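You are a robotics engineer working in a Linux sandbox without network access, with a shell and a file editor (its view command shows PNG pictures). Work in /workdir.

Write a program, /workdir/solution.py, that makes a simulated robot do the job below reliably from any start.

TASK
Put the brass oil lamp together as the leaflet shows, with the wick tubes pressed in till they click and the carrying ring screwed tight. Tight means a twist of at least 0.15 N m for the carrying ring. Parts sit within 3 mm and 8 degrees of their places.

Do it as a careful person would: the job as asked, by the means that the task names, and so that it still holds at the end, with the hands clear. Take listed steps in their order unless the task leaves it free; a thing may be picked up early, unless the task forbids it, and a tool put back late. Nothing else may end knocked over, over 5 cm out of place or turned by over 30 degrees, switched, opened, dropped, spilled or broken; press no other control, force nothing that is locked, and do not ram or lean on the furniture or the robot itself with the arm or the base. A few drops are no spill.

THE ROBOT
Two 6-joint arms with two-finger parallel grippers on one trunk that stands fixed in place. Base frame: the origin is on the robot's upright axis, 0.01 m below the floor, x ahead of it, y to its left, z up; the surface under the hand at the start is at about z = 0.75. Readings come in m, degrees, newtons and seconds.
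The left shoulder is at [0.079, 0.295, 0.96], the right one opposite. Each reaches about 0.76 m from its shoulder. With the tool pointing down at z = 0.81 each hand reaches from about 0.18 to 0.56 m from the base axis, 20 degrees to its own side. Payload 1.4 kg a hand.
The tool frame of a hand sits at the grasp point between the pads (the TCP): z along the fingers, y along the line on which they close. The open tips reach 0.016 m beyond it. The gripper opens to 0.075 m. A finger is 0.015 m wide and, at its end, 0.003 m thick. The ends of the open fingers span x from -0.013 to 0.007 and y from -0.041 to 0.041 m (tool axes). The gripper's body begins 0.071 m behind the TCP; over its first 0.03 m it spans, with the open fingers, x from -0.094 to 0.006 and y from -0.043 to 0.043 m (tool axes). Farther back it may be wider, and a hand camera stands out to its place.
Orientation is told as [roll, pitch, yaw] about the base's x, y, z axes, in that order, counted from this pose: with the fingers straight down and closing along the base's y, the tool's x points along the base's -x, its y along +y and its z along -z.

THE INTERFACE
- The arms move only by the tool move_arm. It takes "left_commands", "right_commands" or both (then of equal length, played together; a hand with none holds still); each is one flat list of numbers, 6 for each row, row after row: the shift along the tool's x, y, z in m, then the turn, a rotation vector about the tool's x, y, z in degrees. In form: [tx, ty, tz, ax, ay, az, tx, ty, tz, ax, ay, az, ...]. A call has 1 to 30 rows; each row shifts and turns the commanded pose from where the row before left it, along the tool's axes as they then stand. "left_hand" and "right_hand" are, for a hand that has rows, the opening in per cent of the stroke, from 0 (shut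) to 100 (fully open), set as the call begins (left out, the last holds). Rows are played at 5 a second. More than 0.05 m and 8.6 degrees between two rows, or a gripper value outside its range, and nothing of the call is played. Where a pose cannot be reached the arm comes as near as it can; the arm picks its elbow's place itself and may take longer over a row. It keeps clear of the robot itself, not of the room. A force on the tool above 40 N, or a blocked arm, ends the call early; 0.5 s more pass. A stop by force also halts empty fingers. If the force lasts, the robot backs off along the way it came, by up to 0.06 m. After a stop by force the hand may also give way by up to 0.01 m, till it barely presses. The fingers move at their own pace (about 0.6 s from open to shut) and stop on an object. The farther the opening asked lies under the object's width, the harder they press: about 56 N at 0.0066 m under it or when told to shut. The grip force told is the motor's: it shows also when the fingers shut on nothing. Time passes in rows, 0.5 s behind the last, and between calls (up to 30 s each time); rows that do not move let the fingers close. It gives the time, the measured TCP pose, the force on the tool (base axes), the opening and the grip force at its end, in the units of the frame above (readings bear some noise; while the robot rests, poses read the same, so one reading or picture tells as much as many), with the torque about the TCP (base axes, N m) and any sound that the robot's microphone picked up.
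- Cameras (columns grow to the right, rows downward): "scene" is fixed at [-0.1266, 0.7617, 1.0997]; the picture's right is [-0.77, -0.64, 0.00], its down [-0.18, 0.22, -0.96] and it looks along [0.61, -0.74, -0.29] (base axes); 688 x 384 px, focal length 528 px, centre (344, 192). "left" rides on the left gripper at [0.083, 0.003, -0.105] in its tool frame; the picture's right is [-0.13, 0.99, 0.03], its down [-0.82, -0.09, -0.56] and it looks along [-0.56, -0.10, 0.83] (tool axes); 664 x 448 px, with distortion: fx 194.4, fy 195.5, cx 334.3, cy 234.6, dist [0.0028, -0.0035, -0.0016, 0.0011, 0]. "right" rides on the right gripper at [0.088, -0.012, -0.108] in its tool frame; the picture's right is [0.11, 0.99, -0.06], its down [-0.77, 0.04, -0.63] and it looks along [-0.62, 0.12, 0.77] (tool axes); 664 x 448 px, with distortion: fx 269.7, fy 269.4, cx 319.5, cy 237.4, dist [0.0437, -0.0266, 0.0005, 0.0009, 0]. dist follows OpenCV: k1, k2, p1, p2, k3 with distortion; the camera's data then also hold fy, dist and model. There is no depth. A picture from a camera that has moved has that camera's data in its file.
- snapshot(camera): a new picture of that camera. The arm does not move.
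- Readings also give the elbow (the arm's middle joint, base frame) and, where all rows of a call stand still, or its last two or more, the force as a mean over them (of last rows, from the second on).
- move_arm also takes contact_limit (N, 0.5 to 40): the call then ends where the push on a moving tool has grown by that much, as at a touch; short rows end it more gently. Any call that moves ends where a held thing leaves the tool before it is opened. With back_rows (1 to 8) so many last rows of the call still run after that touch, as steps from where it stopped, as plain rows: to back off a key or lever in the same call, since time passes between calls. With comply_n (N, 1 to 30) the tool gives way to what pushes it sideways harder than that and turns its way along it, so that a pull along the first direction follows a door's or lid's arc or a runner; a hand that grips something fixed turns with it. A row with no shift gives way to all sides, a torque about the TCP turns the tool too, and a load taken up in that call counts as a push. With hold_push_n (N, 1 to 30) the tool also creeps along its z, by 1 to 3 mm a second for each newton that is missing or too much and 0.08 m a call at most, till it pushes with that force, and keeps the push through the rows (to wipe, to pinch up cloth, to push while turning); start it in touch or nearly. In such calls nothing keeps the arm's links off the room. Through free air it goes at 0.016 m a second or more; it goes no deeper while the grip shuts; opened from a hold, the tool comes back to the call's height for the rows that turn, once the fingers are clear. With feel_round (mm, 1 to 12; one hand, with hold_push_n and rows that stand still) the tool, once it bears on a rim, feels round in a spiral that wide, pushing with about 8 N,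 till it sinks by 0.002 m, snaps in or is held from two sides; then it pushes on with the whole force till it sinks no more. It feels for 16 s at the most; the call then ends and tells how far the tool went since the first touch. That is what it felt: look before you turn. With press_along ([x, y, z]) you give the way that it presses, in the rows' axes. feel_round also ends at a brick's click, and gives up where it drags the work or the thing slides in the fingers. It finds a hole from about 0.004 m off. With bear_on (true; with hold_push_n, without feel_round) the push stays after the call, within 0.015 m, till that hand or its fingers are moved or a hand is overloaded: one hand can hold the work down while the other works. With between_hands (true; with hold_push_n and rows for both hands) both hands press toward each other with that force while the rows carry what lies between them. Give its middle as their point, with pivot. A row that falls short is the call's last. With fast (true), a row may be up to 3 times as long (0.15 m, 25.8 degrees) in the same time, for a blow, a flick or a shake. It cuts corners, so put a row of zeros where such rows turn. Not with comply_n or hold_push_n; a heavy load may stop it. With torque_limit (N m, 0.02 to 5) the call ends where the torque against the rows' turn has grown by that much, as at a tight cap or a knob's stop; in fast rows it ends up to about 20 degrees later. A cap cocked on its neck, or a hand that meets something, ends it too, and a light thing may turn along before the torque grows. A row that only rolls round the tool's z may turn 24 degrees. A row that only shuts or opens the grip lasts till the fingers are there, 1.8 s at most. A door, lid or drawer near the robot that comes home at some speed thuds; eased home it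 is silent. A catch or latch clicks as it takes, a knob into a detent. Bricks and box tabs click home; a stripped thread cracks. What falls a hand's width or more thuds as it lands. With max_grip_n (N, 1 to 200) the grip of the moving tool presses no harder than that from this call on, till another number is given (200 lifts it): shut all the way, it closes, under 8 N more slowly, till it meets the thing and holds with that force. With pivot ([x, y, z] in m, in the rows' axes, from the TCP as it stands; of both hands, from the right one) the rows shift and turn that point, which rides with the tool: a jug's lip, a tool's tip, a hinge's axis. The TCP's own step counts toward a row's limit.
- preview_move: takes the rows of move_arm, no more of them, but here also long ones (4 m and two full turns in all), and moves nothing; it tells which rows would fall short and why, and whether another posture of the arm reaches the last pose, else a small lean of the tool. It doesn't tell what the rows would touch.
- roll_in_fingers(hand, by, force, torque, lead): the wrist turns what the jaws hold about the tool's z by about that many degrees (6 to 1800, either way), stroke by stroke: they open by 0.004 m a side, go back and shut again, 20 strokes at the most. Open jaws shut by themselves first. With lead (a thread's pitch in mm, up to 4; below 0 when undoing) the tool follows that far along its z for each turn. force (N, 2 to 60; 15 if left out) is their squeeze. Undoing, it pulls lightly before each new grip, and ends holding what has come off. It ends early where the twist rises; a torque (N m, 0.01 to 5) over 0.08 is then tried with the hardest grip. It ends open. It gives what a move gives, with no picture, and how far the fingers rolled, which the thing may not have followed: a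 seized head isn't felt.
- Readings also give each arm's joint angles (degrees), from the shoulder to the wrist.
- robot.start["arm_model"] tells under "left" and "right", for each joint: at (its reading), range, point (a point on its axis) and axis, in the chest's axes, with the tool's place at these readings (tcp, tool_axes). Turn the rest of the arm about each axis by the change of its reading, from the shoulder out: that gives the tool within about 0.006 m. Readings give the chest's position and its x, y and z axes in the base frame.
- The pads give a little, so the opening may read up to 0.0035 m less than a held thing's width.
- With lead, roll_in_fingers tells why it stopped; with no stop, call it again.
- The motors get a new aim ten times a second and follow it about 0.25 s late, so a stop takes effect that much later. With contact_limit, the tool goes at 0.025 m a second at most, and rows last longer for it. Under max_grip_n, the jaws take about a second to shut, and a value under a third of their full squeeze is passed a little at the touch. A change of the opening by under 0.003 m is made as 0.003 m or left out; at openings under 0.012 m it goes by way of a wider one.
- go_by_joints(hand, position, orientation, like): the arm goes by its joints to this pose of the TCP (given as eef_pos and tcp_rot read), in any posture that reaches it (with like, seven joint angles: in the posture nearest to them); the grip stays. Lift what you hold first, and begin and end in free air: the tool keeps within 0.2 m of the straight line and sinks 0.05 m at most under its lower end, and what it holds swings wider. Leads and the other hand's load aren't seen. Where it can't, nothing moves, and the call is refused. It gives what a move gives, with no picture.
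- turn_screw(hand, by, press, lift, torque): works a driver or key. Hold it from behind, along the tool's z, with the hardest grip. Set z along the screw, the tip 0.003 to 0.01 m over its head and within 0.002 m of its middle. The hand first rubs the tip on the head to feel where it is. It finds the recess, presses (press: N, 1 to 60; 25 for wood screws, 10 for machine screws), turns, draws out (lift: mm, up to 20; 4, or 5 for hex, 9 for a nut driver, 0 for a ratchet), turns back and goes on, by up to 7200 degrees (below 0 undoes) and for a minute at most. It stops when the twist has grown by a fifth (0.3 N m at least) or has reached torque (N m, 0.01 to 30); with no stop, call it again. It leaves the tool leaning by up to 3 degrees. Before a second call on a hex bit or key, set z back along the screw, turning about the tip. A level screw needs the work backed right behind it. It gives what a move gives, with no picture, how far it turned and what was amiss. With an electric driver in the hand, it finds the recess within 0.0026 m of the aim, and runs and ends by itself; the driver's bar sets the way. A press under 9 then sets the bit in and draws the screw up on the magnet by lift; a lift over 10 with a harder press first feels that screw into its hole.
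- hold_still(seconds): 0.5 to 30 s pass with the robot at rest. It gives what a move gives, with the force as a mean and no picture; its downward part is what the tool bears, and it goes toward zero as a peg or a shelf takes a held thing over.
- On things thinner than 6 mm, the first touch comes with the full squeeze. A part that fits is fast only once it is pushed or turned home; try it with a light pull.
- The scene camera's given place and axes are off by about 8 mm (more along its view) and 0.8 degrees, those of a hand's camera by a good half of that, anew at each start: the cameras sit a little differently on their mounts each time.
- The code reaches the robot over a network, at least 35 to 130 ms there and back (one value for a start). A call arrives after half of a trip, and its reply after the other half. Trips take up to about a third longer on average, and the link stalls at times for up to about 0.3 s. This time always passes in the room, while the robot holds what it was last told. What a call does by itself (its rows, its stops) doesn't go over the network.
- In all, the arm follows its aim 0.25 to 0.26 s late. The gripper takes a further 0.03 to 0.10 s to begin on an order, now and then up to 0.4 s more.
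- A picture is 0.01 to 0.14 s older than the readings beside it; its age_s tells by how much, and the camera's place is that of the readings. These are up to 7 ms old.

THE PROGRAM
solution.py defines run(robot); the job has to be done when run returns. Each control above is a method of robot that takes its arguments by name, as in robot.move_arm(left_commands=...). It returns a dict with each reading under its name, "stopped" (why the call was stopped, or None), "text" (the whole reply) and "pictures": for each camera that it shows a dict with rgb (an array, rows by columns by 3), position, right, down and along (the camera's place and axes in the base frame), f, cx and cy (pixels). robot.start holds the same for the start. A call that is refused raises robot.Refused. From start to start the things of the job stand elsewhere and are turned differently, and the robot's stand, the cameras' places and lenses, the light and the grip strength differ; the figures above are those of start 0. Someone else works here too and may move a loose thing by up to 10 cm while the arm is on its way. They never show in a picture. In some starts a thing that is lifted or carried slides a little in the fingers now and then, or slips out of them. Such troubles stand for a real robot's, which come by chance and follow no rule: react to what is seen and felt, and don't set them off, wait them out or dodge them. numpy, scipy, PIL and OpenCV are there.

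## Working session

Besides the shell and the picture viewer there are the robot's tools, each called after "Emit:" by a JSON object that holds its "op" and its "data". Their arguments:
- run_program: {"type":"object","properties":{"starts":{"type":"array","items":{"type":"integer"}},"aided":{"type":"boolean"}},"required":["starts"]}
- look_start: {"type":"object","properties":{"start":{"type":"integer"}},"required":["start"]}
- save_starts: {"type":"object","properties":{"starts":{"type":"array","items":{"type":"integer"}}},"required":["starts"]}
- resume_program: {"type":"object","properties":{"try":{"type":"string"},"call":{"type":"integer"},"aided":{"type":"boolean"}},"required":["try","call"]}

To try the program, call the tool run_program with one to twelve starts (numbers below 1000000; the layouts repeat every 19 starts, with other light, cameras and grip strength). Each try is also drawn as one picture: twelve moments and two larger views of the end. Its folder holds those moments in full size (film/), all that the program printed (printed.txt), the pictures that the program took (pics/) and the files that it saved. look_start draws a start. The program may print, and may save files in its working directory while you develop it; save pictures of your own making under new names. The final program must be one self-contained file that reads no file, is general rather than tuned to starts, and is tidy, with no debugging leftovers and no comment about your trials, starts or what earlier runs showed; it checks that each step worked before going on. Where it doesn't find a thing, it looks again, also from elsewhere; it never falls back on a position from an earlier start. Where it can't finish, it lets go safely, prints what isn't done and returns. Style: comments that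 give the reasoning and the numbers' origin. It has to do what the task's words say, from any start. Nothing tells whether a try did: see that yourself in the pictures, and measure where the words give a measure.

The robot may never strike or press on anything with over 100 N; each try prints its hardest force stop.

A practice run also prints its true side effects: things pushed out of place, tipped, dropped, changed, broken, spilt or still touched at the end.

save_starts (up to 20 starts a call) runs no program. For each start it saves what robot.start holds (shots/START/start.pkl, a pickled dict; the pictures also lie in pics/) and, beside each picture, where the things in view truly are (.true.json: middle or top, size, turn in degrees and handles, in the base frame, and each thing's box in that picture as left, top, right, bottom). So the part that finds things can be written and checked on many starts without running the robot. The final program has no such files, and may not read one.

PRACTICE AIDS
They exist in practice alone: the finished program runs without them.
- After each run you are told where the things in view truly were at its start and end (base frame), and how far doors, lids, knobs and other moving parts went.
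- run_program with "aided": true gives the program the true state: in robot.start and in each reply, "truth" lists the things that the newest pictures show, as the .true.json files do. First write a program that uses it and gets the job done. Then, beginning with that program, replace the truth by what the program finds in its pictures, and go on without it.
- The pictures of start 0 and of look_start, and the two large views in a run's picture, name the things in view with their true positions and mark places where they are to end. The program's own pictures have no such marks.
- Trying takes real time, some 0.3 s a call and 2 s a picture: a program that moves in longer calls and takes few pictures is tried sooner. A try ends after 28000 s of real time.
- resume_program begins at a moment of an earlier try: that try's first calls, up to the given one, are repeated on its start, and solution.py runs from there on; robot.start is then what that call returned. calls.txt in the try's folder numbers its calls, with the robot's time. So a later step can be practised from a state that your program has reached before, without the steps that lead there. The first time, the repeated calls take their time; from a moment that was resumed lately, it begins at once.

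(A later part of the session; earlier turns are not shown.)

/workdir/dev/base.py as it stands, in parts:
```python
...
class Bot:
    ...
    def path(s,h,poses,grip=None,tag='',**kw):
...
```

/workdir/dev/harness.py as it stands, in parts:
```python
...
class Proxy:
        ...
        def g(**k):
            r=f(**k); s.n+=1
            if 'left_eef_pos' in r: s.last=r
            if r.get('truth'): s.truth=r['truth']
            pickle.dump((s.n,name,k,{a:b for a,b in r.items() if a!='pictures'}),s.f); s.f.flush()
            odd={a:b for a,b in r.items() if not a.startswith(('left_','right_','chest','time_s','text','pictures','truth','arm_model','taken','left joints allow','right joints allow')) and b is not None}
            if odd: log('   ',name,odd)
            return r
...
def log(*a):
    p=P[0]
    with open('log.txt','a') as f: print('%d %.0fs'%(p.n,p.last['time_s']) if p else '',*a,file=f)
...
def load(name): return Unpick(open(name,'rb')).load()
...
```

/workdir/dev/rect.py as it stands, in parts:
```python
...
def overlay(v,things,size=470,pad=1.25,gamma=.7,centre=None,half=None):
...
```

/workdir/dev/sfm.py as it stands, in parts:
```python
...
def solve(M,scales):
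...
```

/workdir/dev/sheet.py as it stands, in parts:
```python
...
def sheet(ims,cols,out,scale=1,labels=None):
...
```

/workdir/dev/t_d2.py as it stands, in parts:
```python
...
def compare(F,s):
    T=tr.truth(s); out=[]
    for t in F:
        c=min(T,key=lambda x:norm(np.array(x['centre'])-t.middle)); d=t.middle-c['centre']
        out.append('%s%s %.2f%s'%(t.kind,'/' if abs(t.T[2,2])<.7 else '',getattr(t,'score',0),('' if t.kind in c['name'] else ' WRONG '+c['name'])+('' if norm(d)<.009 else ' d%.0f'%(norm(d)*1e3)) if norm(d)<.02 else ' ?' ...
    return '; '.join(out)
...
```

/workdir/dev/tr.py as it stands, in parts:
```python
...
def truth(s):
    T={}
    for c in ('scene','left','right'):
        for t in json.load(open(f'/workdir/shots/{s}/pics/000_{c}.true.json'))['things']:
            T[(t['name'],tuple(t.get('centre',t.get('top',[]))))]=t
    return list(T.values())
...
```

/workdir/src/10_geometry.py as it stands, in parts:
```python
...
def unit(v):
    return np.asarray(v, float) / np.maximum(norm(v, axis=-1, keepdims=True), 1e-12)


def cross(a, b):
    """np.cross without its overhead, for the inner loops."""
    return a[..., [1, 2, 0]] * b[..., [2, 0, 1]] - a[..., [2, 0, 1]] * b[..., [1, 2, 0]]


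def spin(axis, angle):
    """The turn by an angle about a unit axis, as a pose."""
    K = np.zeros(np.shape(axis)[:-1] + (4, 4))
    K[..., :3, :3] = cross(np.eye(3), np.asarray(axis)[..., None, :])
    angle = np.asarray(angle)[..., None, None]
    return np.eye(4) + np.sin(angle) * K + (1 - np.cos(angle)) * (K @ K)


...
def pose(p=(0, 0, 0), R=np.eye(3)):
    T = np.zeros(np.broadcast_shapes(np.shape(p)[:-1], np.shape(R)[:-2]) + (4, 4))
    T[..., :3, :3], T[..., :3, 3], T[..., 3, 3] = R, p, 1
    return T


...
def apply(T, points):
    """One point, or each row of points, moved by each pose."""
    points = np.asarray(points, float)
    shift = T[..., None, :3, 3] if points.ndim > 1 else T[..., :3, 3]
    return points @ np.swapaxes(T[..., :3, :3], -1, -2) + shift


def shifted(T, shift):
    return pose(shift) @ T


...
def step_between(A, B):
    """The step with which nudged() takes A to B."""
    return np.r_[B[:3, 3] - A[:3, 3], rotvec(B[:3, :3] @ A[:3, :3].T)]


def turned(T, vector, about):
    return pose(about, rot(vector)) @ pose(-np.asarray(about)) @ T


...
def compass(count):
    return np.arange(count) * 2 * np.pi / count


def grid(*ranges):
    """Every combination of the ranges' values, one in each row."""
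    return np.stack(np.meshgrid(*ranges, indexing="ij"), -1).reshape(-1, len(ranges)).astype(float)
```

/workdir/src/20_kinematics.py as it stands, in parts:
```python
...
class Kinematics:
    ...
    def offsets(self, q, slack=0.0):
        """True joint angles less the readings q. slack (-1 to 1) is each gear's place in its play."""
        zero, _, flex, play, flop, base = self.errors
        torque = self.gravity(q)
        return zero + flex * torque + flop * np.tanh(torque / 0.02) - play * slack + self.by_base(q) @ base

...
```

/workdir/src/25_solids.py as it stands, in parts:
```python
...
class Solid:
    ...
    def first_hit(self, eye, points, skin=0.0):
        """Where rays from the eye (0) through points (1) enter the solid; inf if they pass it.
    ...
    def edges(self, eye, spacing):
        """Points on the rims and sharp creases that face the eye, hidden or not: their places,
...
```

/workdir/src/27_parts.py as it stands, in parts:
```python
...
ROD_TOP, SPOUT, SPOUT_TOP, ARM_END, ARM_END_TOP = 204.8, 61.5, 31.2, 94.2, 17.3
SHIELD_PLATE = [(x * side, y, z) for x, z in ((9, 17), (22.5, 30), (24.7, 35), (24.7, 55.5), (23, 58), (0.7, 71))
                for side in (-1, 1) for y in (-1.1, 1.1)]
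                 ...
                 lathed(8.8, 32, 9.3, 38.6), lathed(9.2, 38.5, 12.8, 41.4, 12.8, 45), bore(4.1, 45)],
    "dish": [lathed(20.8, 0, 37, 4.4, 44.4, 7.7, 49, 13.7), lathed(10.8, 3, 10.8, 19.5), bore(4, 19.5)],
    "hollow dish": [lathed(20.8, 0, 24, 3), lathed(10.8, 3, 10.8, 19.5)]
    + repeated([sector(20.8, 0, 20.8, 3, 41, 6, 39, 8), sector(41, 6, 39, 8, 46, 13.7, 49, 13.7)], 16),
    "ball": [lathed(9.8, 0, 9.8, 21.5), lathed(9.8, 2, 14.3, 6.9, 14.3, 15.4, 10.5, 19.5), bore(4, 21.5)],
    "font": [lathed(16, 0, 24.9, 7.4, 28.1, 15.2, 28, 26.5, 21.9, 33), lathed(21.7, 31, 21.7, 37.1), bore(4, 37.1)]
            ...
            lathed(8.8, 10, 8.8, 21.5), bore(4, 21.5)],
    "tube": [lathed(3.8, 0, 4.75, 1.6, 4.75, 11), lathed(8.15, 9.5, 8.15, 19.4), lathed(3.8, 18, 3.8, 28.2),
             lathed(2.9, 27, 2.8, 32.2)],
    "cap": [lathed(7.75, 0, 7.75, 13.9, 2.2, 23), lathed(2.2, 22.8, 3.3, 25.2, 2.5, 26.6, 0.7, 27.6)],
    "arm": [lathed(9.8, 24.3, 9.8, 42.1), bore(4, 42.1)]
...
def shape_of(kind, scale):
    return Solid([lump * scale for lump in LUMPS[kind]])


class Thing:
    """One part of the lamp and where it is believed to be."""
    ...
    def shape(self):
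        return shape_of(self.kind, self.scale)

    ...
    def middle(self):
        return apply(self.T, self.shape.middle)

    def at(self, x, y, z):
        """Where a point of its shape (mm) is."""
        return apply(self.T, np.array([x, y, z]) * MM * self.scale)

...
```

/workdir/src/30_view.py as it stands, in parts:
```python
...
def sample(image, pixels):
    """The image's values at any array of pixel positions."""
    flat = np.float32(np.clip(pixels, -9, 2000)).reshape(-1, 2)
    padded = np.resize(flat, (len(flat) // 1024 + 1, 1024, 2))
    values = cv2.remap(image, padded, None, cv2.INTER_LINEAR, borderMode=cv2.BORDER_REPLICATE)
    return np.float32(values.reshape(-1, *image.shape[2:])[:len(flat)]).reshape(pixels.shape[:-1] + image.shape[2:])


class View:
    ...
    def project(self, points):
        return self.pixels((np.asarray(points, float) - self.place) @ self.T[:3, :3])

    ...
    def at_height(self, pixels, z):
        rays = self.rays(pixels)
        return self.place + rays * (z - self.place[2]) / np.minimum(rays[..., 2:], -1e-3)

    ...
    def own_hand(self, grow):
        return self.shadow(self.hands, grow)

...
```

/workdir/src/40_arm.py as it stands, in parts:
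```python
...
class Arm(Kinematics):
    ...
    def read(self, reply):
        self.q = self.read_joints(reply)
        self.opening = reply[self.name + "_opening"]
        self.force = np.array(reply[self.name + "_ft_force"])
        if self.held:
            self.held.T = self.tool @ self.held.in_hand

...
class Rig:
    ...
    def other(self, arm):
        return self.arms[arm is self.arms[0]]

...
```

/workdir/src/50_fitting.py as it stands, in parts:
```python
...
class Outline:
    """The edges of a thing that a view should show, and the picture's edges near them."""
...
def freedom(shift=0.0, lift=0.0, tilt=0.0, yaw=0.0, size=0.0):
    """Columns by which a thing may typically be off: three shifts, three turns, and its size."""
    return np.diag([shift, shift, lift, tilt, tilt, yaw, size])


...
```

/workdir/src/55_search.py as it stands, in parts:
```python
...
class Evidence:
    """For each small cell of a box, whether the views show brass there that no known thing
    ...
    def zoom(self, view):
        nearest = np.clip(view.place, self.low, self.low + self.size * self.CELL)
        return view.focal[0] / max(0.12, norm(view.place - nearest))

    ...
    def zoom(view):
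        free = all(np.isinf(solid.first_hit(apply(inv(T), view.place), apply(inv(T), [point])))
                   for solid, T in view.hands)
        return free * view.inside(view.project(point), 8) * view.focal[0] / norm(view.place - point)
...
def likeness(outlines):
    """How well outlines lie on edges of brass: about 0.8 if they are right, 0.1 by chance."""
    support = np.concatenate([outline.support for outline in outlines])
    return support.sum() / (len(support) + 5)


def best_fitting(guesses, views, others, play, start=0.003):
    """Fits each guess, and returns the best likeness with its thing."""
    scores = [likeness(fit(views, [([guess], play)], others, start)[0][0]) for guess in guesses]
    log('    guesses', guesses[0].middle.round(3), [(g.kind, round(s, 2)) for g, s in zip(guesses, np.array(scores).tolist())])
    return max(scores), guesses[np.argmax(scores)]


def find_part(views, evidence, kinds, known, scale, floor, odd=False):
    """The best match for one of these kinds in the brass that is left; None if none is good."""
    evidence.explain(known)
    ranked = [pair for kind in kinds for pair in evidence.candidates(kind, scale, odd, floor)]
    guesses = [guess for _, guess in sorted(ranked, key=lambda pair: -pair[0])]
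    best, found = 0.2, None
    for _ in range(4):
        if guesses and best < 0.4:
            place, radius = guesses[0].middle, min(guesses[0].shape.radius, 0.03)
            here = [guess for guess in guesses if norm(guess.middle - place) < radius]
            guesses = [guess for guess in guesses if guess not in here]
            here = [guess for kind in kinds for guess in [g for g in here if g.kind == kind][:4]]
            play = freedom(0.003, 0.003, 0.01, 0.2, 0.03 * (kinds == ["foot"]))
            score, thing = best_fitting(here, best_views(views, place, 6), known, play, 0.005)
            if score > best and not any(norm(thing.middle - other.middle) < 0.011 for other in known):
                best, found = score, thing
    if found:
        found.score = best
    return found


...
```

Emit:
{"op": "run_program", "data": {"starts": [3,11,18,14,0]}}

```text
start 3: the program ran to its end; ended at 295 s after 174 calls; force stops 0; side effects: none; picture: runs/023_start3/film.png
truly, at the start (base frame, m): lamp foot middle [0.538, -0.064, 0.846], turned -79.0 degrees; brass baluster middle [0.585, 0.253, 0.767], turned 116.0 degrees; drip dish middle [0.567, 0.097, 0.754], turned -102.0 degrees; ribbed ball middle [0.577, -0.185, 0.755], turned -34.0 degrees; four-spout oil font middle [0.402, -0.254, 0.763], turned -171.0 degrees; font lid middle [0.339, 0.205, 0.755], turned 155.0 degrees; snuffer cap middle [0.532, 0.127, 0.772], turned 1.0 degrees; snuffer cap middle [0.586, 0.095, 0.763], turned -36.0 degrees; snuffer cap middle [0.423, 0.09, 0.758], turned -10.0 degrees; snuffer cap middle [0.492, 0.151, 0.758], turned 145.0 degrees; shade arm middle [0.733, -0.365, 0.765], turned 50.0 degrees; brass shield middle [0.44, -0.395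, 0.787], turned 9.0 degrees; brass shield middle [0.497, -0.379, 0.787], turned -164.0 degrees; wick tube middle [0.603, 0.185, 0.753], turned -176.0 degrees; wick tube middle [0.406, -0.028, 0.753], turned 1.0 degrees; wick tube middle [0.321, -0.089, 0.753], turned -58.0 degrees
truly, at the end (base frame, m): lamp foot middle [0.538, -0.064, 0.846], turned -79.0 degrees; brass baluster middle [0.585, 0.253, 0.767], turned 116.0 degrees; drip dish middle [0.567, 0.097, 0.754], turned -102.0 degrees; ribbed ball middle [0.577, -0.185, 0.755], turned -34.0 degrees; four-spout oil font middle [0.402, -0.254, 0.763], turned -171.0 degrees; font lid middle [0.339, 0.205, 0.755], turned 155.0 degrees; snuffer cap middle [0.586, 0.095, 0.763], turned -36.0 degrees; shade arm middle [0.733, -0.365, 0.765], turned 50.0 degrees; brass shield middle [0.44, -0.395, 0.787], turned 9.0 degrees; brass shield middle [0.497, -0.379, 0.787], turned -164.0 degrees; wick tube middle [0.406, -0.028, 0.753], turned 1.0 degrees; wick tube middle [0.506, 0.443, 0.753], turned 145.0 degrees; carrying ring middle [0.402, -0.411, 0.792], turned 4.0 degrees; wick holder block middle [0.474, 0.243, 0.756], turned -123.0 degrees; shade holder block middle [0.445, -0.393, 0.759], turned 16.0 degrees

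start 11: the program ran to its end; ended at 315 s after 183 calls; force stops 0; side effects: none; picture: runs/023_start11/film.png
truly, at the start (base frame, m): lamp foot middle [0.514, 0.037, 0.845], turned -84.0 degrees; brass baluster middle [0.44, 0.369, 0.765], turned 149.0 degrees; drip dish middle [0.536, 0.262, 0.752], turned -74.0 degrees; ribbed ball middle [0.398, 0.146, 0.753], turned -172.0 degrees; four-spout oil font middle [0.424, -0.208, 0.761], turned 5.0 degrees; font lid middle [0.579, -0.177, 0.753], turned 39.0 degrees; snuffer cap middle [0.396, 0.105, 0.756], turned -59.0 degrees; snuffer cap middle [0.288, 0.375, 0.756], turned -113.0 degrees; shade arm middle [0.762, -0.224, 0.763], turned 56.0 degrees; brass shield middle [0.456, -0.311, 0.785], turned 4.0 degrees; brass shield middle [0.515, -0.312, 0.785], turned 179.0 degrees; wick tube middle [0.321, 0.108, 0.751], turned -21.0 degrees; wick tube middle [0.507, 0.458, 0.751], turned -107.0 degrees; wick tube middle [0.227, 0.371, 0.751], turned -26.0 degrees; wick tube middle [0.442, 0.202, 0.751], turned 61.0 degrees; carrying ring middle [0.398, -0.297, 0.791], turned -79.0 degrees
truly, at the end (base frame, m): lamp foot middle [0.514, 0.037, 0.845], turned -84.0 degrees; brass baluster middle [0.44, 0.369, 0.765], turned 149.0 degrees; drip dish middle [0.536, 0.262, 0.752], turned -74.0 degrees; ribbed ball middle [0.398, 0.146, 0.753], turned -172.0 degrees; four-spout oil font middle [0.424, -0.208, 0.761], turned 5.0 degrees; font lid middle [0.579, -0.177, 0.753], turned 39.0 degrees; snuffer cap middle [0.288, 0.375, 0.756], turned -113.0 degrees; snuffer cap middle [0.643, 0.112, 0.756], turned -28.0 degrees; snuffer cap middle [0.603, 0.066, 0.756], turned -71.0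 degrees; shade arm middle [0.762, -0.224, 0.763], turned 56.0 degrees; brass shield middle [0.456, -0.311, 0.785], turned 4.0 degrees; brass shield middle [0.515, -0.312, 0.785], turned 179.0 degrees; wick tube middle [0.321, 0.108, 0.751], turned -21.0 degrees; wick tube middle [0.507, 0.458, 0.751], turned -107.0 degrees; wick tube middle [0.227, 0.371, 0.751], turned -26.0 degrees; wick tube middle [0.442, 0.202, 0.751], turned 61.0 degrees

start 18: the program ran to its end; ended at 335 s after 192 calls; force stops 0; side effects: none; picture: runs/023_start18/film.png
truly, at the start (base frame, m): lamp foot middle [0.462, 0.01, 0.85], turned -97.0 degrees; brass baluster middle [0.513, 0.124, 0.771], turned 0.0 degrees; drip dish middle [0.504, 0.226, 0.759], turned -69.0 degrees; ribbed ball middle [0.325, 0.041, 0.76], turned 178.0 degrees; four-spout oil font middle [0.375, -0.174, 0.768], turned 6.0 degrees; font lid middle [0.478, 0.315, 0.76], turned 48.0 degrees; snuffer cap middle [0.52, 0.213, 0.767], turned -86.0 degrees; snuffer cap middle [0.642, 0.128, 0.763], turned -67.0 degrees; snuffer cap middle [0.604, 0.256, 0.763], turned 41.0 degrees; snuffer cap middle [0.267, 0.156, 0.763], turned 58.0 degrees; shade arm middle [0.532, -0.157, 0.77], turned -94.0 degrees; brass shield middle [0.405, -0.368, 0.791], turned -46.0 degrees; brass shield middle [0.451, -0.333, 0.791], turned -144.0 degrees; wick tube middle [0.426, 0.263, 0.757], turned 81.0 degrees; wick tube middle [0.44, 0.115, 0.757], turned -48.0 degrees; wick tube middle [0.599, 0.201, 0.757], turned -101.0 degrees
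truly, at the end (base frame, m): lamp foot middle [0.462, 0.01, 0.85], turned -97.0 degrees; brass baluster middle [0.513, 0.124, 0.771], turned 0.0 degrees; drip dish middle [0.504, 0.226, 0.759], turned -69.0 degrees; ribbed ball middle [0.325, 0.041, 0.76], turned 178.0 degrees; four-spout oil font middle [0.375, -0.174, 0.768], turned 6.0 degrees; font lid middle [0.478, 0.315, 0.76], turned 48.0 degrees; snuffer cap middle [0.52, 0.213, 0.767], turned -86.0 degrees; snuffer cap middle [0.642, 0.128, 0.763], turned -67.0 degrees; snuffer cap middle [0.604, 0.256, 0.763], turned 41.0 degrees; snuffer cap middle [0.267, 0.156, 0.763], turned 58.0 degrees; shade arm middle [0.532, -0.157, 0.77], turned -94.0 degrees; brass shield middle [0.405, -0.368, 0.791], turned -46.0 degrees; brass shield middle [0.451, -0.333, 0.791], turned -144.0 degrees; wick tube middle [0.426, 0.263, 0.757], turned 81.0 degrees; wick tube middle [0.44, 0.115, 0.757], turned -48.0 degrees; wick tube middle [0.599, 0.201, 0.757], turned -101.0 degrees

start 14: the program ran to its end; ended at 301 s after 174 calls; force stops 0; side effects: none; picture: runs/023_start14/film.png
truly, at the start (base frame, m): lamp foot middle [0.466, 0.017, 0.84], turned -89.0 degrees; brass baluster middle [0.597, 0.005, 0.76], turned -157.0 degrees; drip dish middle [0.487, 0.241, 0.748], turned -67.0 degrees; ribbed ball middle [0.437, 0.335, 0.749], turned -149.0 degrees; four-spout oil font middle [0.427, -0.194, 0.756], turned 113.0 degrees; font lid middle [0.317, -0.083, 0.749], turned -123.0 degrees; snuffer cap middle [0.33, 0.478, 0.751], turned -128.0 degrees; snuffer cap middle [0.496, 0.152, 0.751], turned -135.0 degrees; snuffer cap middle [0.522, 0.303, 0.745], turned -9.0 degrees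; snuffer cap middle [0.431, 0.165, 0.751], turned 158.0 degrees; shade arm middle [0.709, -0.063, 0.759], turned -145.0 degrees; brass shield middle [0.497, -0.319, 0.78], turned -173.0 degrees; brass shield middle [0.556, -0.313, 0.78], turned -77.0 degrees; wick tube middle [0.502, 0.346, 0.746], turned 131.0 degrees; wick tube middle [0.205, 0.234, 0.746], turned 176.0 degrees; wick tube middle [0.354, 0.08, 0.746], turned 175.0 degrees
truly, at the end (base frame, m): lamp foot middle [0.466, 0.017, 0.84], turned -89.0 degrees; brass baluster middle [0.597, 0.005, 0.76], turned -157.0 degrees; drip dish middle [0.487, 0.241, 0.748], turned -67.0 degrees; ribbed ball middle [0.437, 0.335, 0.749], turned -149.0 degrees; four-spout oil font middle [0.427, -0.194, 0.756], turned 113.0 degrees; font lid middle [0.317, -0.083, 0.749], turned -123.0 degrees; snuffer cap middle [0.33, 0.478, 0.751], turned -128.0 degrees; snuffer cap middle [0.496, 0.152, 0.751], turned -135.0 degrees; snuffer cap middle [0.522, 0.303, 0.745], turned -9.0 degrees; snuffer cap middle [0.431, 0.165, 0.751], turned 158.0 degrees; shade arm middle [0.709, -0.063, 0.759], turned -145.0 degrees; brass shield middle [0.497, -0.319, 0.78], turned -173.0 degrees; brass shield middle [0.556, -0.313, 0.78], turned -77.0 degrees; wick tube middle [0.502, 0.346, 0.746], turned 131.0 degrees; wick tube middle [0.205, 0.234, 0.746], turned 176.0 degrees; wick tube middle [0.354, 0.08, 0.746], turned 175.0 degrees

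start 0: the program ran to its end; ended at 306 s after 184 calls; force stops 0; side effects: none; picture: runs/023_start0/film.png
truly, at the start (base frame, m): lamp foot middle [0.554, 0.048, 0.853], turned -158.0 degrees; brass baluster middle [0.279, 0.345, 0.772], turned 50.0 degrees; drip dish middle [0.586, 0.191, 0.76], turned -63.0 degrees; ribbed ball middle [0.494, -0.131, 0.761], turned 19.0 degrees; four-spout oil font middle [0.391, -0.046, 0.768], turned 2.0 degrees; font lid middle [0.416, 0.102, 0.761], turned 131.0 degrees; snuffer cap middle [0.382, 0.313, 0.779], turned 157.0 degrees; snuffer cap middle [0.458, 0.282, 0.763], turned 122.0 degrees; snuffer cap middle [0.468, 0.142, 0.763], turned -43.0 degrees; snuffer cap middle [0.264, 0.268, 0.763], turned -4.0 degrees; shade arm middle [0.587, -0.116, 0.771], turned -131.0 degrees; brass shield middle [0.442, -0.346, 0.793], turned -165.0 degrees; brass shield middle [0.5, -0.336, 0.793], turned -171.0 degrees; wick tube middle [0.459, 0.32, 0.758], turned 0.0 degrees; wick tube middle [0.537, 0.332, 0.758], turned 144.0 degrees; wick tube middle [0.446, 0.465, 0.758], turned 26.0 degrees
truly, at the end (base frame, m): lamp foot middle [0.554, 0.048, 0.853], turned -158.0 degrees; brass baluster middle [0.279, 0.345, 0.772], turned 50.0 degrees; drip dish middle [0.586, 0.191, 0.76], turned -63.0 degrees; ribbed ball middle [0.494, -0.131, 0.761], turned 19.0 degrees; four-spout oil font middle [0.391, -0.046, 0.768], turned 2.0 degrees; font lid middle [0.416, 0.102, 0.761], turned 131.0 degrees; snuffer cap middle [0.382, 0.313, 0.779], turned 157.0 degrees; snuffer cap middle [0.458, 0.282, 0.763], turned 122.0 degrees; snuffer cap middle [0.468, 0.142, 0.763], turned -43.0 degrees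; shade arm middle [0.587, -0.116, 0.771], turned -131.0 degrees; brass shield middle [0.442, -0.346, 0.793], turned -165.0 degrees; brass shield middle [0.5, -0.336, 0.793], turned -171.0 degrees; wick tube middle [0.459, 0.32, 0.758], turned 0.0 degrees; wick tube middle [0.537, 0.332, 0.758], turned 144.0 degrees; wick tube middle [0.446, 0.465, 0.758], turned 26.0 degrees; wick tube middle [0.475, 0.397, 0.758], turned 68.0 degrees
```

```bash
cd /workdir; ./lg 2 170; grep -c . runs/023*/log.txt; grep -h ' [012]$' runs/023*/log.txt
```

```text
== /workdir/runs/023_start0
175 294s tube [0.4718 0.396  0.7565] 3
184 306s cap [0.4405 0.4625 0.7615] 3
== /workdir/runs/023_start11
174 302s cap [0.2834 0.3752 0.7544] 3
183 315s tube [0.5046 0.4654 0.7496] 3
== /workdir/runs/023_start14
165 288s tube [0.506  0.3505 0.7464] 3
174 301s cap [0.3356 0.4838 0.7512] 3
== /workdir/runs/023_start18
183 320s tube [0.424  0.2598 0.7572] 3
192 334s tube [0.242  0.2859 0.7573] 3
== /workdir/runs/023_start3
165 280s tube [0.6008 0.1872 0.7508] 3
174 295s cap [0.4123 0.3965 0.7513] 3
runs/023_start0/log.txt:57
runs/023_start11/log.txt:67
runs/023_start14/log.txt:59
runs/023_start18/log.txt:53
runs/023_start3/log.txt:58
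```

```bash
cd /workdir/dev; cat > /tmp/q.py <<'E'
import sys; sys.path.insert(0,'/workdir/dev')
from rect import *
def crop(v,p,half,size,mask=False):
    c=v.project(p); h=half*v.focal[0]/norm(v.place-p); k=size/2/h
    M=np.array([[-k,0,size/2+k*c[0]],[0,-k,size/2+k*c[1]]])
    im=np.dstack([0*v.bare,v.bare//2,v.colour[...,3]]) if mask else np.uint8(255*(v.rgb[...,::-1]/255)**.7)
    return cv2.warpAffine(im,M,(size,size),flags=cv2.INTER_CUBIC)
ims=[]
for s in (11,18):
    j,D=load(f'/workdir/runs/023_start{s}/close.pkl')
    D=[d for d in D if d[0].kind in('tube',)][:4]
    for m in (0,1):
        for p,V in D: ims+=[crop(v,p.middle,.028,120,m) for v in V]
sheet(ims,12,'/workdir/tmp/a.png'); ims=[]
for s in (3,18):
    j,D=load(f'/workdir/runs/023_start{s}/close.pkl')
    for p,V in D:
        if p.kind=='dish': ims+=[crop(v,p.middle,.06,180) for v in V]
sheet(ims,8,'/workdir/tmp/b.png')
cv2.imwrite('/workdir/tmp/s.png',np.vstack([cv2.imread('/workdir/tmp/a.png'),cv2.imread('/workdir/tmp/b.png')]))
E
python /tmp/q.py; sed -n '3,7p' /tmp/q.py >> rect.py
```

```text
(no output)
```

View /workdir/tmp/s.png

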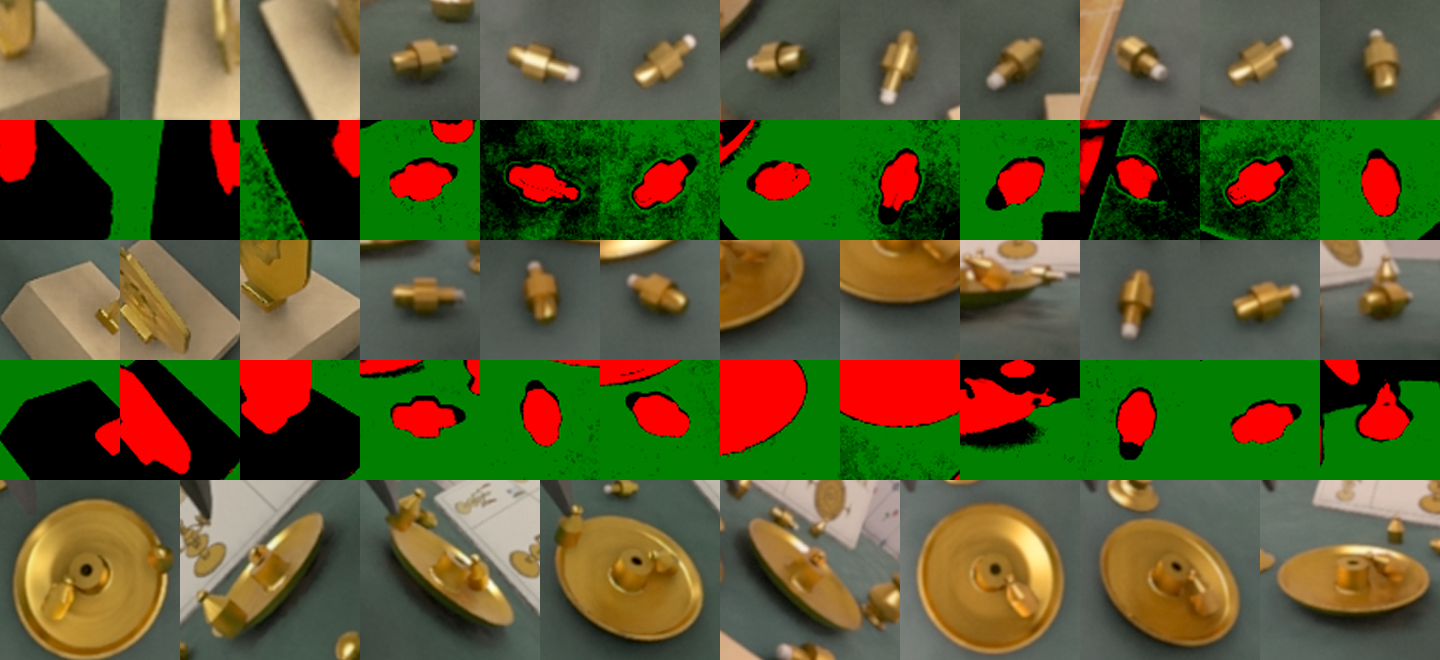

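```bash
cd /workdir/dev; cat > t_shape.py <<'E'
from rect import *
# least squares for radial/height corrections of each profile vertex of round parts
def refine(kind,data):
    prof=np.unique(np.round(np.c_[norm(np.vstack(LUMPS[kind])[:,:2],axis=1),np.vstack(LUMPS[kind])[:,2]]/MM,1),axis=0)
    A=[];b=[];W=[];n=len(prof)
    for i,(t,O) in enumerate(data):
        for o in O:
            if not len(o.points): continue
            l=apply(inv(t.T),o.points)/MM/t.scale; rz=np.c_[norm(l[:,:2],axis=1),l[:,2]]
            d=norm(rz[:,None]-prof,axis=2); w=1/(d+.3)**3; w/=w.sum(1,keepdims=True)
            rad_=unit(l*(1,1,0))@t.T[:3,:3].T; zoom=norm(o.by_shift,axis=1)
            m=o.merit*np.exp(-.5*(o.offsets/(zoom[:,None]*.0012))**2); k=m.argmax(1); off=o.offsets[np.arange(len(k)),k]/zoom/MM; m=m.max(1)
            nrm=o.by_shift/zoom[:,None]; own=np.zeros((len(k),3*len(data))); own[:,3*i:3*i+3]=nrm
            A.append(np.c_[w*(nrm*rad_).sum(1)[:,None],w*(nrm@t.T[:3,2])[:,None],own]); b.append(off); W.append(m/(m+.1))
    A=np.vstack(A);b=np.concatenate(b);W=np.concatenate(W)
    H=A.T*W@A+np.diag(np.r_[np.full(2*n,2),np.full(3*len(data),.1)]); x=np.linalg.solve(H,A.T@(W*b)); sd=np.sqrt(np.diag(np.linalg.inv(H)))
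    print(kind,'; '.join('(%.1f,%.1f) %+.1f %+.1f'%(*p,x[i],x[n+i]) for i,p in sorted(enumerate(prof),key=lambda e:e[1][1]) if min(sd[i],sd[n+i])<.5))
if __name__=='__main__':
  data={}
  for s in (0,3,11,14,18):
    j,D=load(f'/workdir/runs/023_start{s}/close.pkl')
    import tr; true=[t['size'][2] for t in tr.truth(s) if 'foot' in t['name']][0]/[t['size'][2] for t in tr.truth(14) if 'foot' in t['name']][0]; print(s,j.parts[0].scale,round(true,3))
    for p,V in D:
        p.scale=round(true,3)
        O=fit(V,[([p],freedom(.003,.003,.01,.2))],j.parts)[0][0]
        if likeness(O)>.42: data.setdefault(p.kind,[]).append((p,[Outline(o.view,p,[],3) for o in O])); 
        if p.kind=='dish': print('  dish base',(p.lowest-j.table.z)/MM)
  for k in ('dish','ball','cap','tube'): refine(k,data[k])
E
python t_shape.py
```

```text
0 1.004 1.015
  dish base -1.4458748373104013
3 0.994 1.0
  dish base -0.43704250806886336
11 1.002 1.01
  dish base -0.4687157921087204
14 0.993 1.0
  dish base 0.21033512699564216
18 0.972 0.985
  dish base -0.15879865138757054
dish (20.8,0.0) -0.1 +0.2; (37.0,4.4) -0.2 +0.0; (44.4,7.7) -0.5 +0.4; (49.0,13.7) +0.2 -0.3; (4.0,19.5) -0.5 -0.0; (10.8,19.5) -0.2 -0.2
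ball (9.8,0.0) -0.1 -0.1; (14.3,6.9) -0.6 -0.7; (14.3,15.4) -0.6 +0.1; (10.5,19.5) +0.1 +0.2; (4.0,21.5) -0.3 +0.0; (9.8,21.5) +0.1 +0.3
cap (7.8,0.0) -0.4 -0.2; (7.8,13.9) -0.5 -0.0; (2.2,22.8) -0.1 -0.4; (2.2,23.0) -0.3 +0.6; (3.3,25.2) -0.3 +0.3; (2.5,26.6) +0.1 -0.2; (0.7,27.6) -0.0 -0.0
tube (3.8,0.0) -0.3 +0.3; (4.7,1.6) -0.4 +0.1; (8.2,9.5) -0.3 -0.2; (3.8,18.0) -0.7 -0.0; (8.2,19.4) -0.3 +0.0; (2.9,27.0) -0.6 +0.0; (3.8,28.2) -0.4 -0.2; (2.8,32.2) -0.3 +0.0
```

```bash
cd /workdir && sed -i 's/lathed(9.8, 2, 14.3, 6.9, 14.3, 15.4, 10.5, 19.5)/lathed(9.8, 2, 13.9, 6.3, 13.9, 15.4, 10.5, 19.5)/; s/lathed(7.75, 0, 7.75, 13.9, 2.2, 23)/lathed(7.5, 0, 7.5, 13.9, 2.2, 23)/; s/lathed(3.8, 0, 4.75, 1.6, 4.75, 11), lathed(8.15, 9.5, 8.15, 19.4), lathed(3.8, 18, 3.8, 28.2)/lathed(3.7, 0, 4.6, 1.6, 4.6, 11), lathed(8, 9.5, 8, 19.4), lathed(3.5, 18, 3.5, 28.2)/; s/lathed(2.9, 27, 2.8, 32.2)/lathed(2.6, 27, 2.6, 32.2)/; s/lathed(10.8, 3, 10.8, 19.5)/lathed(10.4, 3, 10.4, 19.5)/g' src/27_parts.py && python - <<'E'
p='src/55_search.py'; s=open(p).read()
s=s.replace('''            here = [guess for kind in kinds for guess in [g for g in here if g.kind == kind][:4]]
''','''            here = [guess for kind in kinds for guess in distinct([g for g in here if g.kind == kind])[:4]]
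''')
s=s.replace('''def find_part(''','''def distinct(guesses):
    """Leaves out the guesses that are turned almost like an earlier one."""
    kept = []
    for guess in guesses:
        if all(norm(guess.T[:3, :3] - other.T[:3, :3]) * guess.shape.radius > 0.014 for other in kept):
            kept.append(guess)
    return kept


def find_part(''',1)
open(p,'w').write(s)
E
cd dev; cat > t_id.py <<'E'
from rect import *; from t_d2 import compare
ims=[];L=[]
for s in map(int,sys.argv[2:]):
    j,D=load(f'/workdir/runs/023_start{s}/close.pkl'); out=[]; t0=time.time(); log('START',s)
    for p,V in D:
        if p.kind in('dish','ring'): continue
        c=np.r_[p.middle[:2],j.table.z]
        ev=Evidence(V,c-(.035,.035,.008),c+(.035,.035,.06),lambda x:np.ones(len(x),bool))
        t=find_part(V,ev,['ball','cap','tube'],[x for x in j.parts if x is not p],p.scale,j.table.z)
        out.append(compare([t],s)+' z%.0f'%((t.lowest-j.table.z)/MM) if t else 'none')
        ims.append(overlay(max(V,key=lambda v:unit(v.place-c)[2]),[t or p],130,1.5)); L.append('%d %s'%(s,t and t.kind))
    print(s,round(time.time()-t0),'; '.join(out))
sheet(ims,11,sys.argv[1],labels=L)
E
rm -f log.txt; python t_id.py ../tmp/s.png 0 3 11 14 18
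```

```text
0 5 none; ball 0.45 z-0; cap 0.55 z-1; cap 0.56 z2; cap 0.50 z0; cap 0.67 z17; tube/ 0.32 z1; tube/ 0.45 z0; tube/ 0.42 ? z1; tube/ 0.34 z1
3 6 ball 0.45 z-1; tube/ 0.36 z0; tube/ 0.34 z0; tube/ 0.39 ? z30; cap 0.52 z-0; ball 0.31 ? z14; cap 0.57 z-1; tube/ 0.35 z0; none
11 6 none; cap 0.46 ? z-2; cap 0.49 z-0; tube/ 0.36 z1; cap 0.44 ? z-2; ball 0.43 z0; tube/ 0.39 z0; tube/ 0.41 z1; cap 0.41 z-1; tube/ 0.38 z-0
14 4 tube/ 0.41 z1; none; cap 0.49 z0; cap 0.52 z0; tube/ 0.27 d10 z1; cap/ 0.43 z-0; ball 0.56 z0; tube/ 0.40 z1; cap 0.56 z-1
18 7 none; ball 0.55 z0; tube/ 0.40 z1; cap 0.63 z-1; cap 0.60 z0; cap/ 0.22 ? z25; cap/ 0.32 ? z2; tube/ 0.42 z0; cap 0.61 z-0; tube/ 0.50 z1; tube/ 0.53 ? z1
```

View /workdir/tmp/s.png

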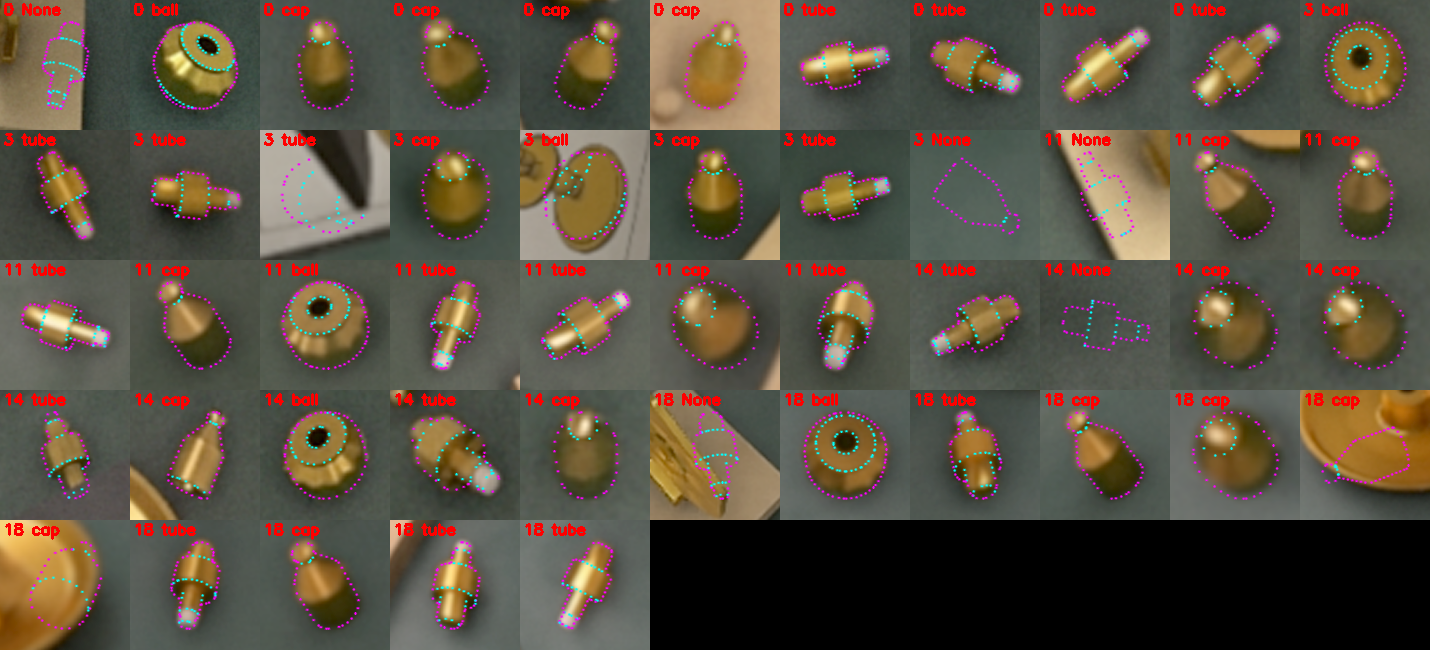

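```bash
cd /workdir/dev; grep -A10 'START 14' log.txt | sed "s/[(),']//g; s/ball/b/g; s/cap/c/g; s/tube/t/g" | cut -c14-150; grep -A10 'START 0' log.txt | sed "s/[(),']//g; s/ball/b/g; s/cap/c/g; s/tube/t/g" | cut -c14-150
```

```text
[0.361 0.083 0.74 ] [b 0.18 c 0.25 c 0.23 c 0.23 c 0.19 t 0.41 t 0.27 t 0.18 t 0.21]
[0.493 0.152 0.751] [b 0.15 c 0.49 c 0.22 c 0.22 c 0.18 t 0.21 t 0.19 t 0.2 t 0.12]
[0.428 0.175 0.748] [b 0.1 c 0.52 c 0.3 c 0.25 c 0.19 t 0.12 t 0.12 t 0.17 t 0.15]
[0.21  0.237 0.748] [b 0.1 c 0.18 c 0.24 c 0.19 c 0.2 t 0.27 t 0.18 t 0.11 t 0.05]
[0.205 0.242 0.755] [c 0.14 c 0.11 c 0.16 c 0.08 t 0.09 t 0.09]
[0.225 0.246 0.761] [c 0.1 c 0.05 t 0.07 t 0.06]
[0.519 0.304 0.741] [b 0.18 c 0.43 c 0.2 c 0.2 c 0.2 t 0.29 t 0.21 t 0.19 t 0.16]
[0.44  0.34  0.749] [b 0.56 c 0.2 c 0.16 c 0.18 c 0.18 t 0.19 t 0.24 t 0.16 t 0.15]
[0.503 0.344 0.744] [b 0.2 c 0.34 c 0.29 c 0.22 c 0.17 t 0.4 t 0.32 t 0.17 t 0.19]
[0.339 0.49  0.744] [b 0.15 c 0.56 c 0.23 c 0.22 c 0.29 t 0.17 t 0.18 t 0.18 t 0.22]

[ 0.491 -0.132  0.759] [b 0.45 c 0.14 c 0.15 c 0.18 c 0.16 t 0.13 t 0.19 t 0.13 t 0.1]
[0.473 0.143 0.756] [b 0.17 c 0.55 c 0.24 c 0.25 c 0.14 t 0.18 t 0.19 t 0.15 t 0.14]
[0.256 0.27  0.762] [b 0.1 c 0.56 c 0.26 c 0.28 c 0.25 t 0.2 t 0.23 t 0.16 t 0.16]
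[0.447 0.279 0.762] [b 0.11 c 0.5 c 0.15 c 0.19 c 0.22 t 0.16 t 0.14 t 0.16 t 0.16]
[0.381 0.317 0.766] [b 0.07 c 0.67 c 0.29 c 0.32 c 0.34 t 0.29 t 0.28 t 0.27 t 0.23]
[0.454 0.319 0.75 ] [b 0.11 c 0.28 c 0.25 c 0.18 c 0.19 t 0.32 t 0.25 t 0.13 t 0.16]
[0.444 0.323 0.762] [c 0.16 c 0.09 c 0.11 c 0.12 t 0.12 t 0.09 t 0.12 t 0.13]
[0.451 0.309 0.774] [c 0.13 c 0.13 c 0.09 c 0.09 t 0.12 t 0.11 t 0.11 t 0.08]
[0.469 0.311 0.749] [c 0.11 t 0.1 t 0.08]
[0.54  0.329 0.749] [b 0.21 c 0.19 c 0.29 c 0.32 c 0.3 t 0.45 t 0.3 t 0.2 t 0.18]
```

```bash
cd /workdir && python - <<'E'
p='src/55_search.py'; s=open(p).read()
a=s.index('def best_fitting('); b=s.index('def distinct(')
s=s[:a]+'''def whiteness(views, point):
    """How clearly (0 to 1) a point shows as a wick does: twice as bright as the table, and not yellow."""
    colours = np.array([sample(v.rgb, v.project([point]))[0] / v.arm.table_colour for v in views])
    _, g, b = np.log(colours + 0.05).T
    return np.mean(np.sort(np.clip(np.minimum(b - 0.15, 0.3 - g + b) / 0.2, 0, 1))[len(views) // 3:])


def best_fitting(guesses, views, others, play, start=0.003):
    """Fits each guess, and returns the best likeness with its thing."""
    scores = [likeness(fit(views, [([guess], play)], others, start)[0][0]) for guess in guesses]
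    log('    guesses', guesses[0].middle.round(3), ' '.join('%s %.2f' % (g.kind[:1], s) + ('/%.1f' % whiteness(views, g.at(0, 0, 30.5)) if g.kind == 'tube' else '') for g, s in zip(guesses, scores)))
    scores = [score + (0.2 * whiteness(views, guess.at(0, 0, 30.5)) - 0.05 if guess.kind == "tube" else 0)
              for score, guess in zip(scores, guesses)]
    return max(scores), guesses[np.argmax(scores)]


'''+s[b:]
s=s.replace('''            play = freedom(0.003, 0.003, 0.01, 0.2, 0.03''','''            here += [Thing("tube", turned(g.T, np.pi * Z, g.at(0, 0, 14.5)), scale) for g in here if g.kind == "tube"][:1]
            play = freedom(0.003, 0.003, 0.01, 0.2, 0.03''')
open(p,'w').write(s)
E
cd dev; rm log.txt; python t_id.py ../tmp/s.png 0 3 11 14 18; grep -E '/(1.0|0.[3-9])' log.txt | cut -c36-170 | head -24
```

```text
0 4 none; ball 0.45 z-0; cap 0.55 z-1; cap 0.56 z2; cap 0.50 z0; cap 0.67 z17; tube/ 0.47 z1; tube/ 0.60 z0; tube/ 0.57 ? z1; tube/ 0.49 z1
3 4 ball 0.45 z-1; tube/ 0.52 z0; tube/ 0.49 z0; tube/ 0.44 ? z30; cap 0.52 z-0; ball 0.31 ? z14; cap 0.57 z-1; tube/ 0.50 z0; none
11 4 none; cap 0.46 ? z-2; cap 0.49 z-0; tube/ 0.51 z1; cap 0.44 ? z-2; ball 0.43 z0; tube/ 0.56 z0; tube/ 0.56 z1; cap 0.41 z-1; tube/ 0.53 z-0
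14 4 tube/ 0.56 z1; none; cap 0.49 z0; cap 0.52 z0; tube/ 0.25 z1; cap/ 0.43 z-0; ball 0.56 z0; tube/ 0.55 z1; cap 0.56 z-1
18 7 none; ball 0.55 z0; tube/ 0.45 z1; cap 0.63 z-1; cap 0.60 z0; tube/ 0.23 ? z24; cap/ 0.32 ? z2; tube/ 0.57 z0; cap 0.61 z-0; tube/ 0.61 z1; tube/ 0.68 ? z1
0.07 c 0.67 c 0.29 c 0.32 c 0.34 t 0.29/0.6 t 0.28/0.5 t 0.27/0.7 t 0.23/0.5 t 0.26/0.0
0.11 c 0.28 c 0.25 c 0.18 c 0.19 t 0.32/1.0 t 0.25/0.0 t 0.13/0.0 t 0.16/0.0 t 0.28/0.0
0.21 c 0.19 c 0.29 c 0.32 c 0.30 t 0.45/1.0 t 0.30/0.0 t 0.20/0.0 t 0.18/0.0 t 0.31/0.0
0.13 c 0.36 c 0.34 c 0.21 c 0.20 t 0.35/0.0 t 0.42/1.0 t 0.17/0.0 t 0.29/1.0 t 0.42/1.0
0.12 c 0.27 c 0.33 c 0.24 c 0.27 t 0.32/0.0 t 0.34/1.0 t 0.20/0.0 t 0.16/0.0 t 0.34/1.0
 b 0.13 c 0.33 c 0.30 c 0.21 c 0.19 t 0.32/0.0 t 0.36/1.0 t 0.15/0.0 t 0.16/0.1 t 0.37/1.0
 b 0.16 c 0.32 c 0.29 c 0.16 c 0.20 t 0.29/0.0 t 0.34/1.0 t 0.20/0.0 t 0.15/0.0 t 0.34/1.0
0.18 t 0.37/0.5 t 0.39/0.5 t 0.23/0.5 t 0.20/1.0 t 0.39/0.5
0.31 c 0.26 c 0.18 c 0.29 c 0.19 t 0.18/0.0 t 0.24/0.0 t 0.18/0.0 t 0.18/0.5 t 0.21/0.5
0.21 c 0.16 c 0.15 c 0.19 c 0.20 t 0.14/0.3 t 0.17/0.0 t 0.17/0.5 t 0.19/0.5 t 0.15/0.5
0.20 c 0.17 c 0.18 t 0.24/0.5 t 0.25/0.0 t 0.15/0.5 t 0.24/0.0
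0.22 t 0.08/0.0 t 0.09/0.5
0.16 c 0.30 c 0.27 c 0.22 c 0.15 t 0.28/0.0 t 0.35/1.0 t 0.19/0.0 t 0.09/0.0 t 0.35/1.0
0.12 c 0.30 c 0.24 c 0.23 c 0.18 t 0.36/1.0 t 0.28/0.0 t 0.15/0.4 t 0.14/0.0 t 0.26/0.0
0.11 c 0.30 c 0.28 c 0.20 c 0.29 t 0.32/0.0 t 0.39/1.0 t 0.19/0.0 t 0.18/0.0 t 0.41/1.0
0.12 c 0.34 c 0.27 c 0.23 c 0.23 t 0.41/1.0 t 0.34/0.0 t 0.18/0.0 t 0.16/0.0 t 0.32/0.0
0.07 c 0.21 c 0.21 c 0.30 c 0.16 t 0.38/1.0 t 0.27/0.0 t 0.18/0.1 t 0.17/0.0 t 0.28/0.0
0.18 c 0.25 c 0.23 c 0.23 c 0.19 t 0.41/1.0 t 0.27/0.0 t 0.18/0.0 t 0.21/0.0 t 0.29/0.0
0.20 c 0.34 c 0.29 c 0.22 c 0.17 t 0.40/1.0 t 0.32/0.0 t 0.17/0.0 t 0.19/0.0 t 0.33/0.0
0.15 c 0.56 c 0.23 c 0.22 c 0.29 t 0.17/0.0 t 0.18/0.5 t 0.18/0.0 t 0.22/0.5 t 0.20/0.0
0.17 c 0.25 c 0.23 c 0.23 c 0.19 t 0.40/0.5 t 0.34/0.0 t 0.22/0.0 t 0.18/0.0 t 0.33/0.0
0.14 c 0.20 c 0.19 c 0.18 t 0.11/0.0 t 0.13/0.0 t 0.18/0.5 t 0.10/0.5 t 0.16/0.0
0.20 c 0.12 c 0.13 c 0.13 t 0.11/0.0 t 0.09/0.0 t 0.13/0.0 t 0.17/0.5 t 0.11/0.0
0.11 c 0.08 t 0.08/0.0 t 0.11/0.5 t 0.09/0.0 t 0.06/0.0 t 0.10/0.0
```

```bash
cd /workdir && cat >> src/55_search.py <<'E'


def search_dish(views, dish, kind, others):
    """Brass in the dish shows by its edges only: tries every way of resting in it; best first."""
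    shape = shape_of(kind, dish.scale)
    spots = grid(*[np.arange(-48, 48.1, 1.5)] * 2, [0]) * MM
    spots = spots[np.abs(norm(spots, axis=1) - 0.031) < 0.017]
    slopes = []
    for view in views:
        tones = cv2.GaussianBlur(np.float32(view.rgb), (0, 0), 0.9)
        slope = np.stack([cv2.Sobel(tones, -1, dx, 1 - dx, scale=1 / 8) for dx in (1, 0)], -1)
        slope = np.take_along_axis(slope, norm(slope, axis=3).argmax(2)[..., None, None], 2)[:, :, 0]
        slopes.append(slope / np.hypot(norm(slope, axis=2, keepdims=True), 3) * ~view.own_hand(3)[..., None])
    found = []
    for toward, tilt in [(0, 0), *grid(compass(8), [0.25]), *grid(compass(24), rad([57, 72, 87]))]:
        T = spin(Z, toward) @ spin(X, tilt) @ pose(-shape.middle)
        points = spots[:, None] + apply(T, shape.surface)
        floor = np.interp(norm(points[..., :2], axis=2) / MM / dish.scale, *DISH_FLOOR) * MM * dish.scale
        poses = dish.T @ shifted(T, spots + np.outer((floor - points[..., 2]).max(1), Z))
        merit = 0
        for view, slope in zip(views, slopes):
            eye = apply(inv(dish.T @ T), view.place)
            points, along, outward, rim = shape.edges(eye, 0.003)
            rim &= np.isinf(shape.first_hit(eye, points + 0.1 * MM * outward))
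            places = apply(poses, points[rim])
            pixels = view.project(places)
            tangent = unit(view.project(places + 1e-4 * along[rim] @ poses[0, :3, :3].T) - pixels)
            # The dish's own edges run round its middle, and count for little.
            ground = view.at_height(pixels, dish.at(0, 0, 10)[2])
            around = unit(view.project(ground + 0.01 * cross(Z, ground - dish.middle)) - pixels)
            here = sample(slope, pixels)
            strength = np.abs((here[..., ::-1] * (1, -1) * tangent).sum(2)) - np.abs((here * tangent).sum(2))
            merit += (strength * (1 - 0.7 * (tangent * around).sum(2) ** 8)).mean(1) / len(views)
        for other in others:
            merit[norm(apply(poses, shape.middle) - other.middle, axis=1) < 0.014] = -1
        found.append((merit.max(), Thing(kind, poses[np.argmax(merit)], dish.scale)))
    return sorted(found, key=lambda pair: -pair[0])
E
sed -i 's/^SHIELD_PLATE = /DISH_FLOOR = (10, 10.5, 21, 39, 46, 49, 50), (19.5, 3, 3, 7, 13.7, 13.7, 0)   # radii, and heights there\nSHIELD_PLATE = /' src/27_parts.py
cd dev; cat > t_dish.py <<'E'
from rect import *; from t_d2 import compare
ims=[]
for s in map(int,sys.argv[1:]):
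    j,D=load(f'/workdir/runs/023_start{s}/close.pkl'); t0=time.time()
    for p,V in D:
        if s==14 and p.middle[0]<.25: ims+=[crop(v,p.middle,.05,180) for v in V+V[:1]]
        if p.kind!='dish': continue
        fit(V,[([p],freedom(.003,.003,.005))]); K=[p]
        for k in range(3 if s in(3,) else 2 if s==18 else 1):
            F=search_dish(V,p,'cap',K); m,t=F[0]; T0=t.T
            O=fit(V,[([t],freedom(.001,.002,.1,.1))],K,.0015)[0][0]; K.append(t)
            print(s,round(time.time()-t0),np.round([f[0] for f in F[:3]],2),compare([t],s),deg(np.arccos(t.T[2,2])).round(),(step_between(T0,t.T)/MM).round(0))
            if s in(3,18): ims+=[overlay(v,[t],180,2.5) for v in V]
sheet(ims,8,'../tmp/s.png')
E
python t_dish.py 3 18 14 0 11
```

```text
3 24 [0.32 0.27 0.21] cap 0.00 0.0 [-0.  0. -1. -2. 11.  1.]
3 47 [0.21 0.21 0.2 ] cap/ 0.00 58.0 [ -0.  -0.   1.  -7.  -7. -19.]
3 69 [0.2  0.18 0.17] cap/ 0.00 ? 91.0 [ -1.   1.   1.  66.   5. 124.]
18 22 [0.29 0.27 0.25] cap/ 0.00 66.0 [ 1.  1. -1. 97. 38. 30.]
18 43 [0.19 0.16 0.16] cap/ 0.00 ? 87.0 [  1.   0.  -0.  11.   1. 103.]
14 23 [0.16 0.16 0.15] cap/ 0.00 WRONG drip dish d15 72.0 [  0.  -0.  -0. -20.  11.  36.]
0 23 [0.16 0.15 0.14] cap/ 0.00 ? 57.0 [  0.  -0.   2.   2.   4. -12.]
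11 24 [0.15 0.14 0.14] cap/ 0.00 ? 55.0 [  0.   0.   0.   0. -32.  -5.]
```

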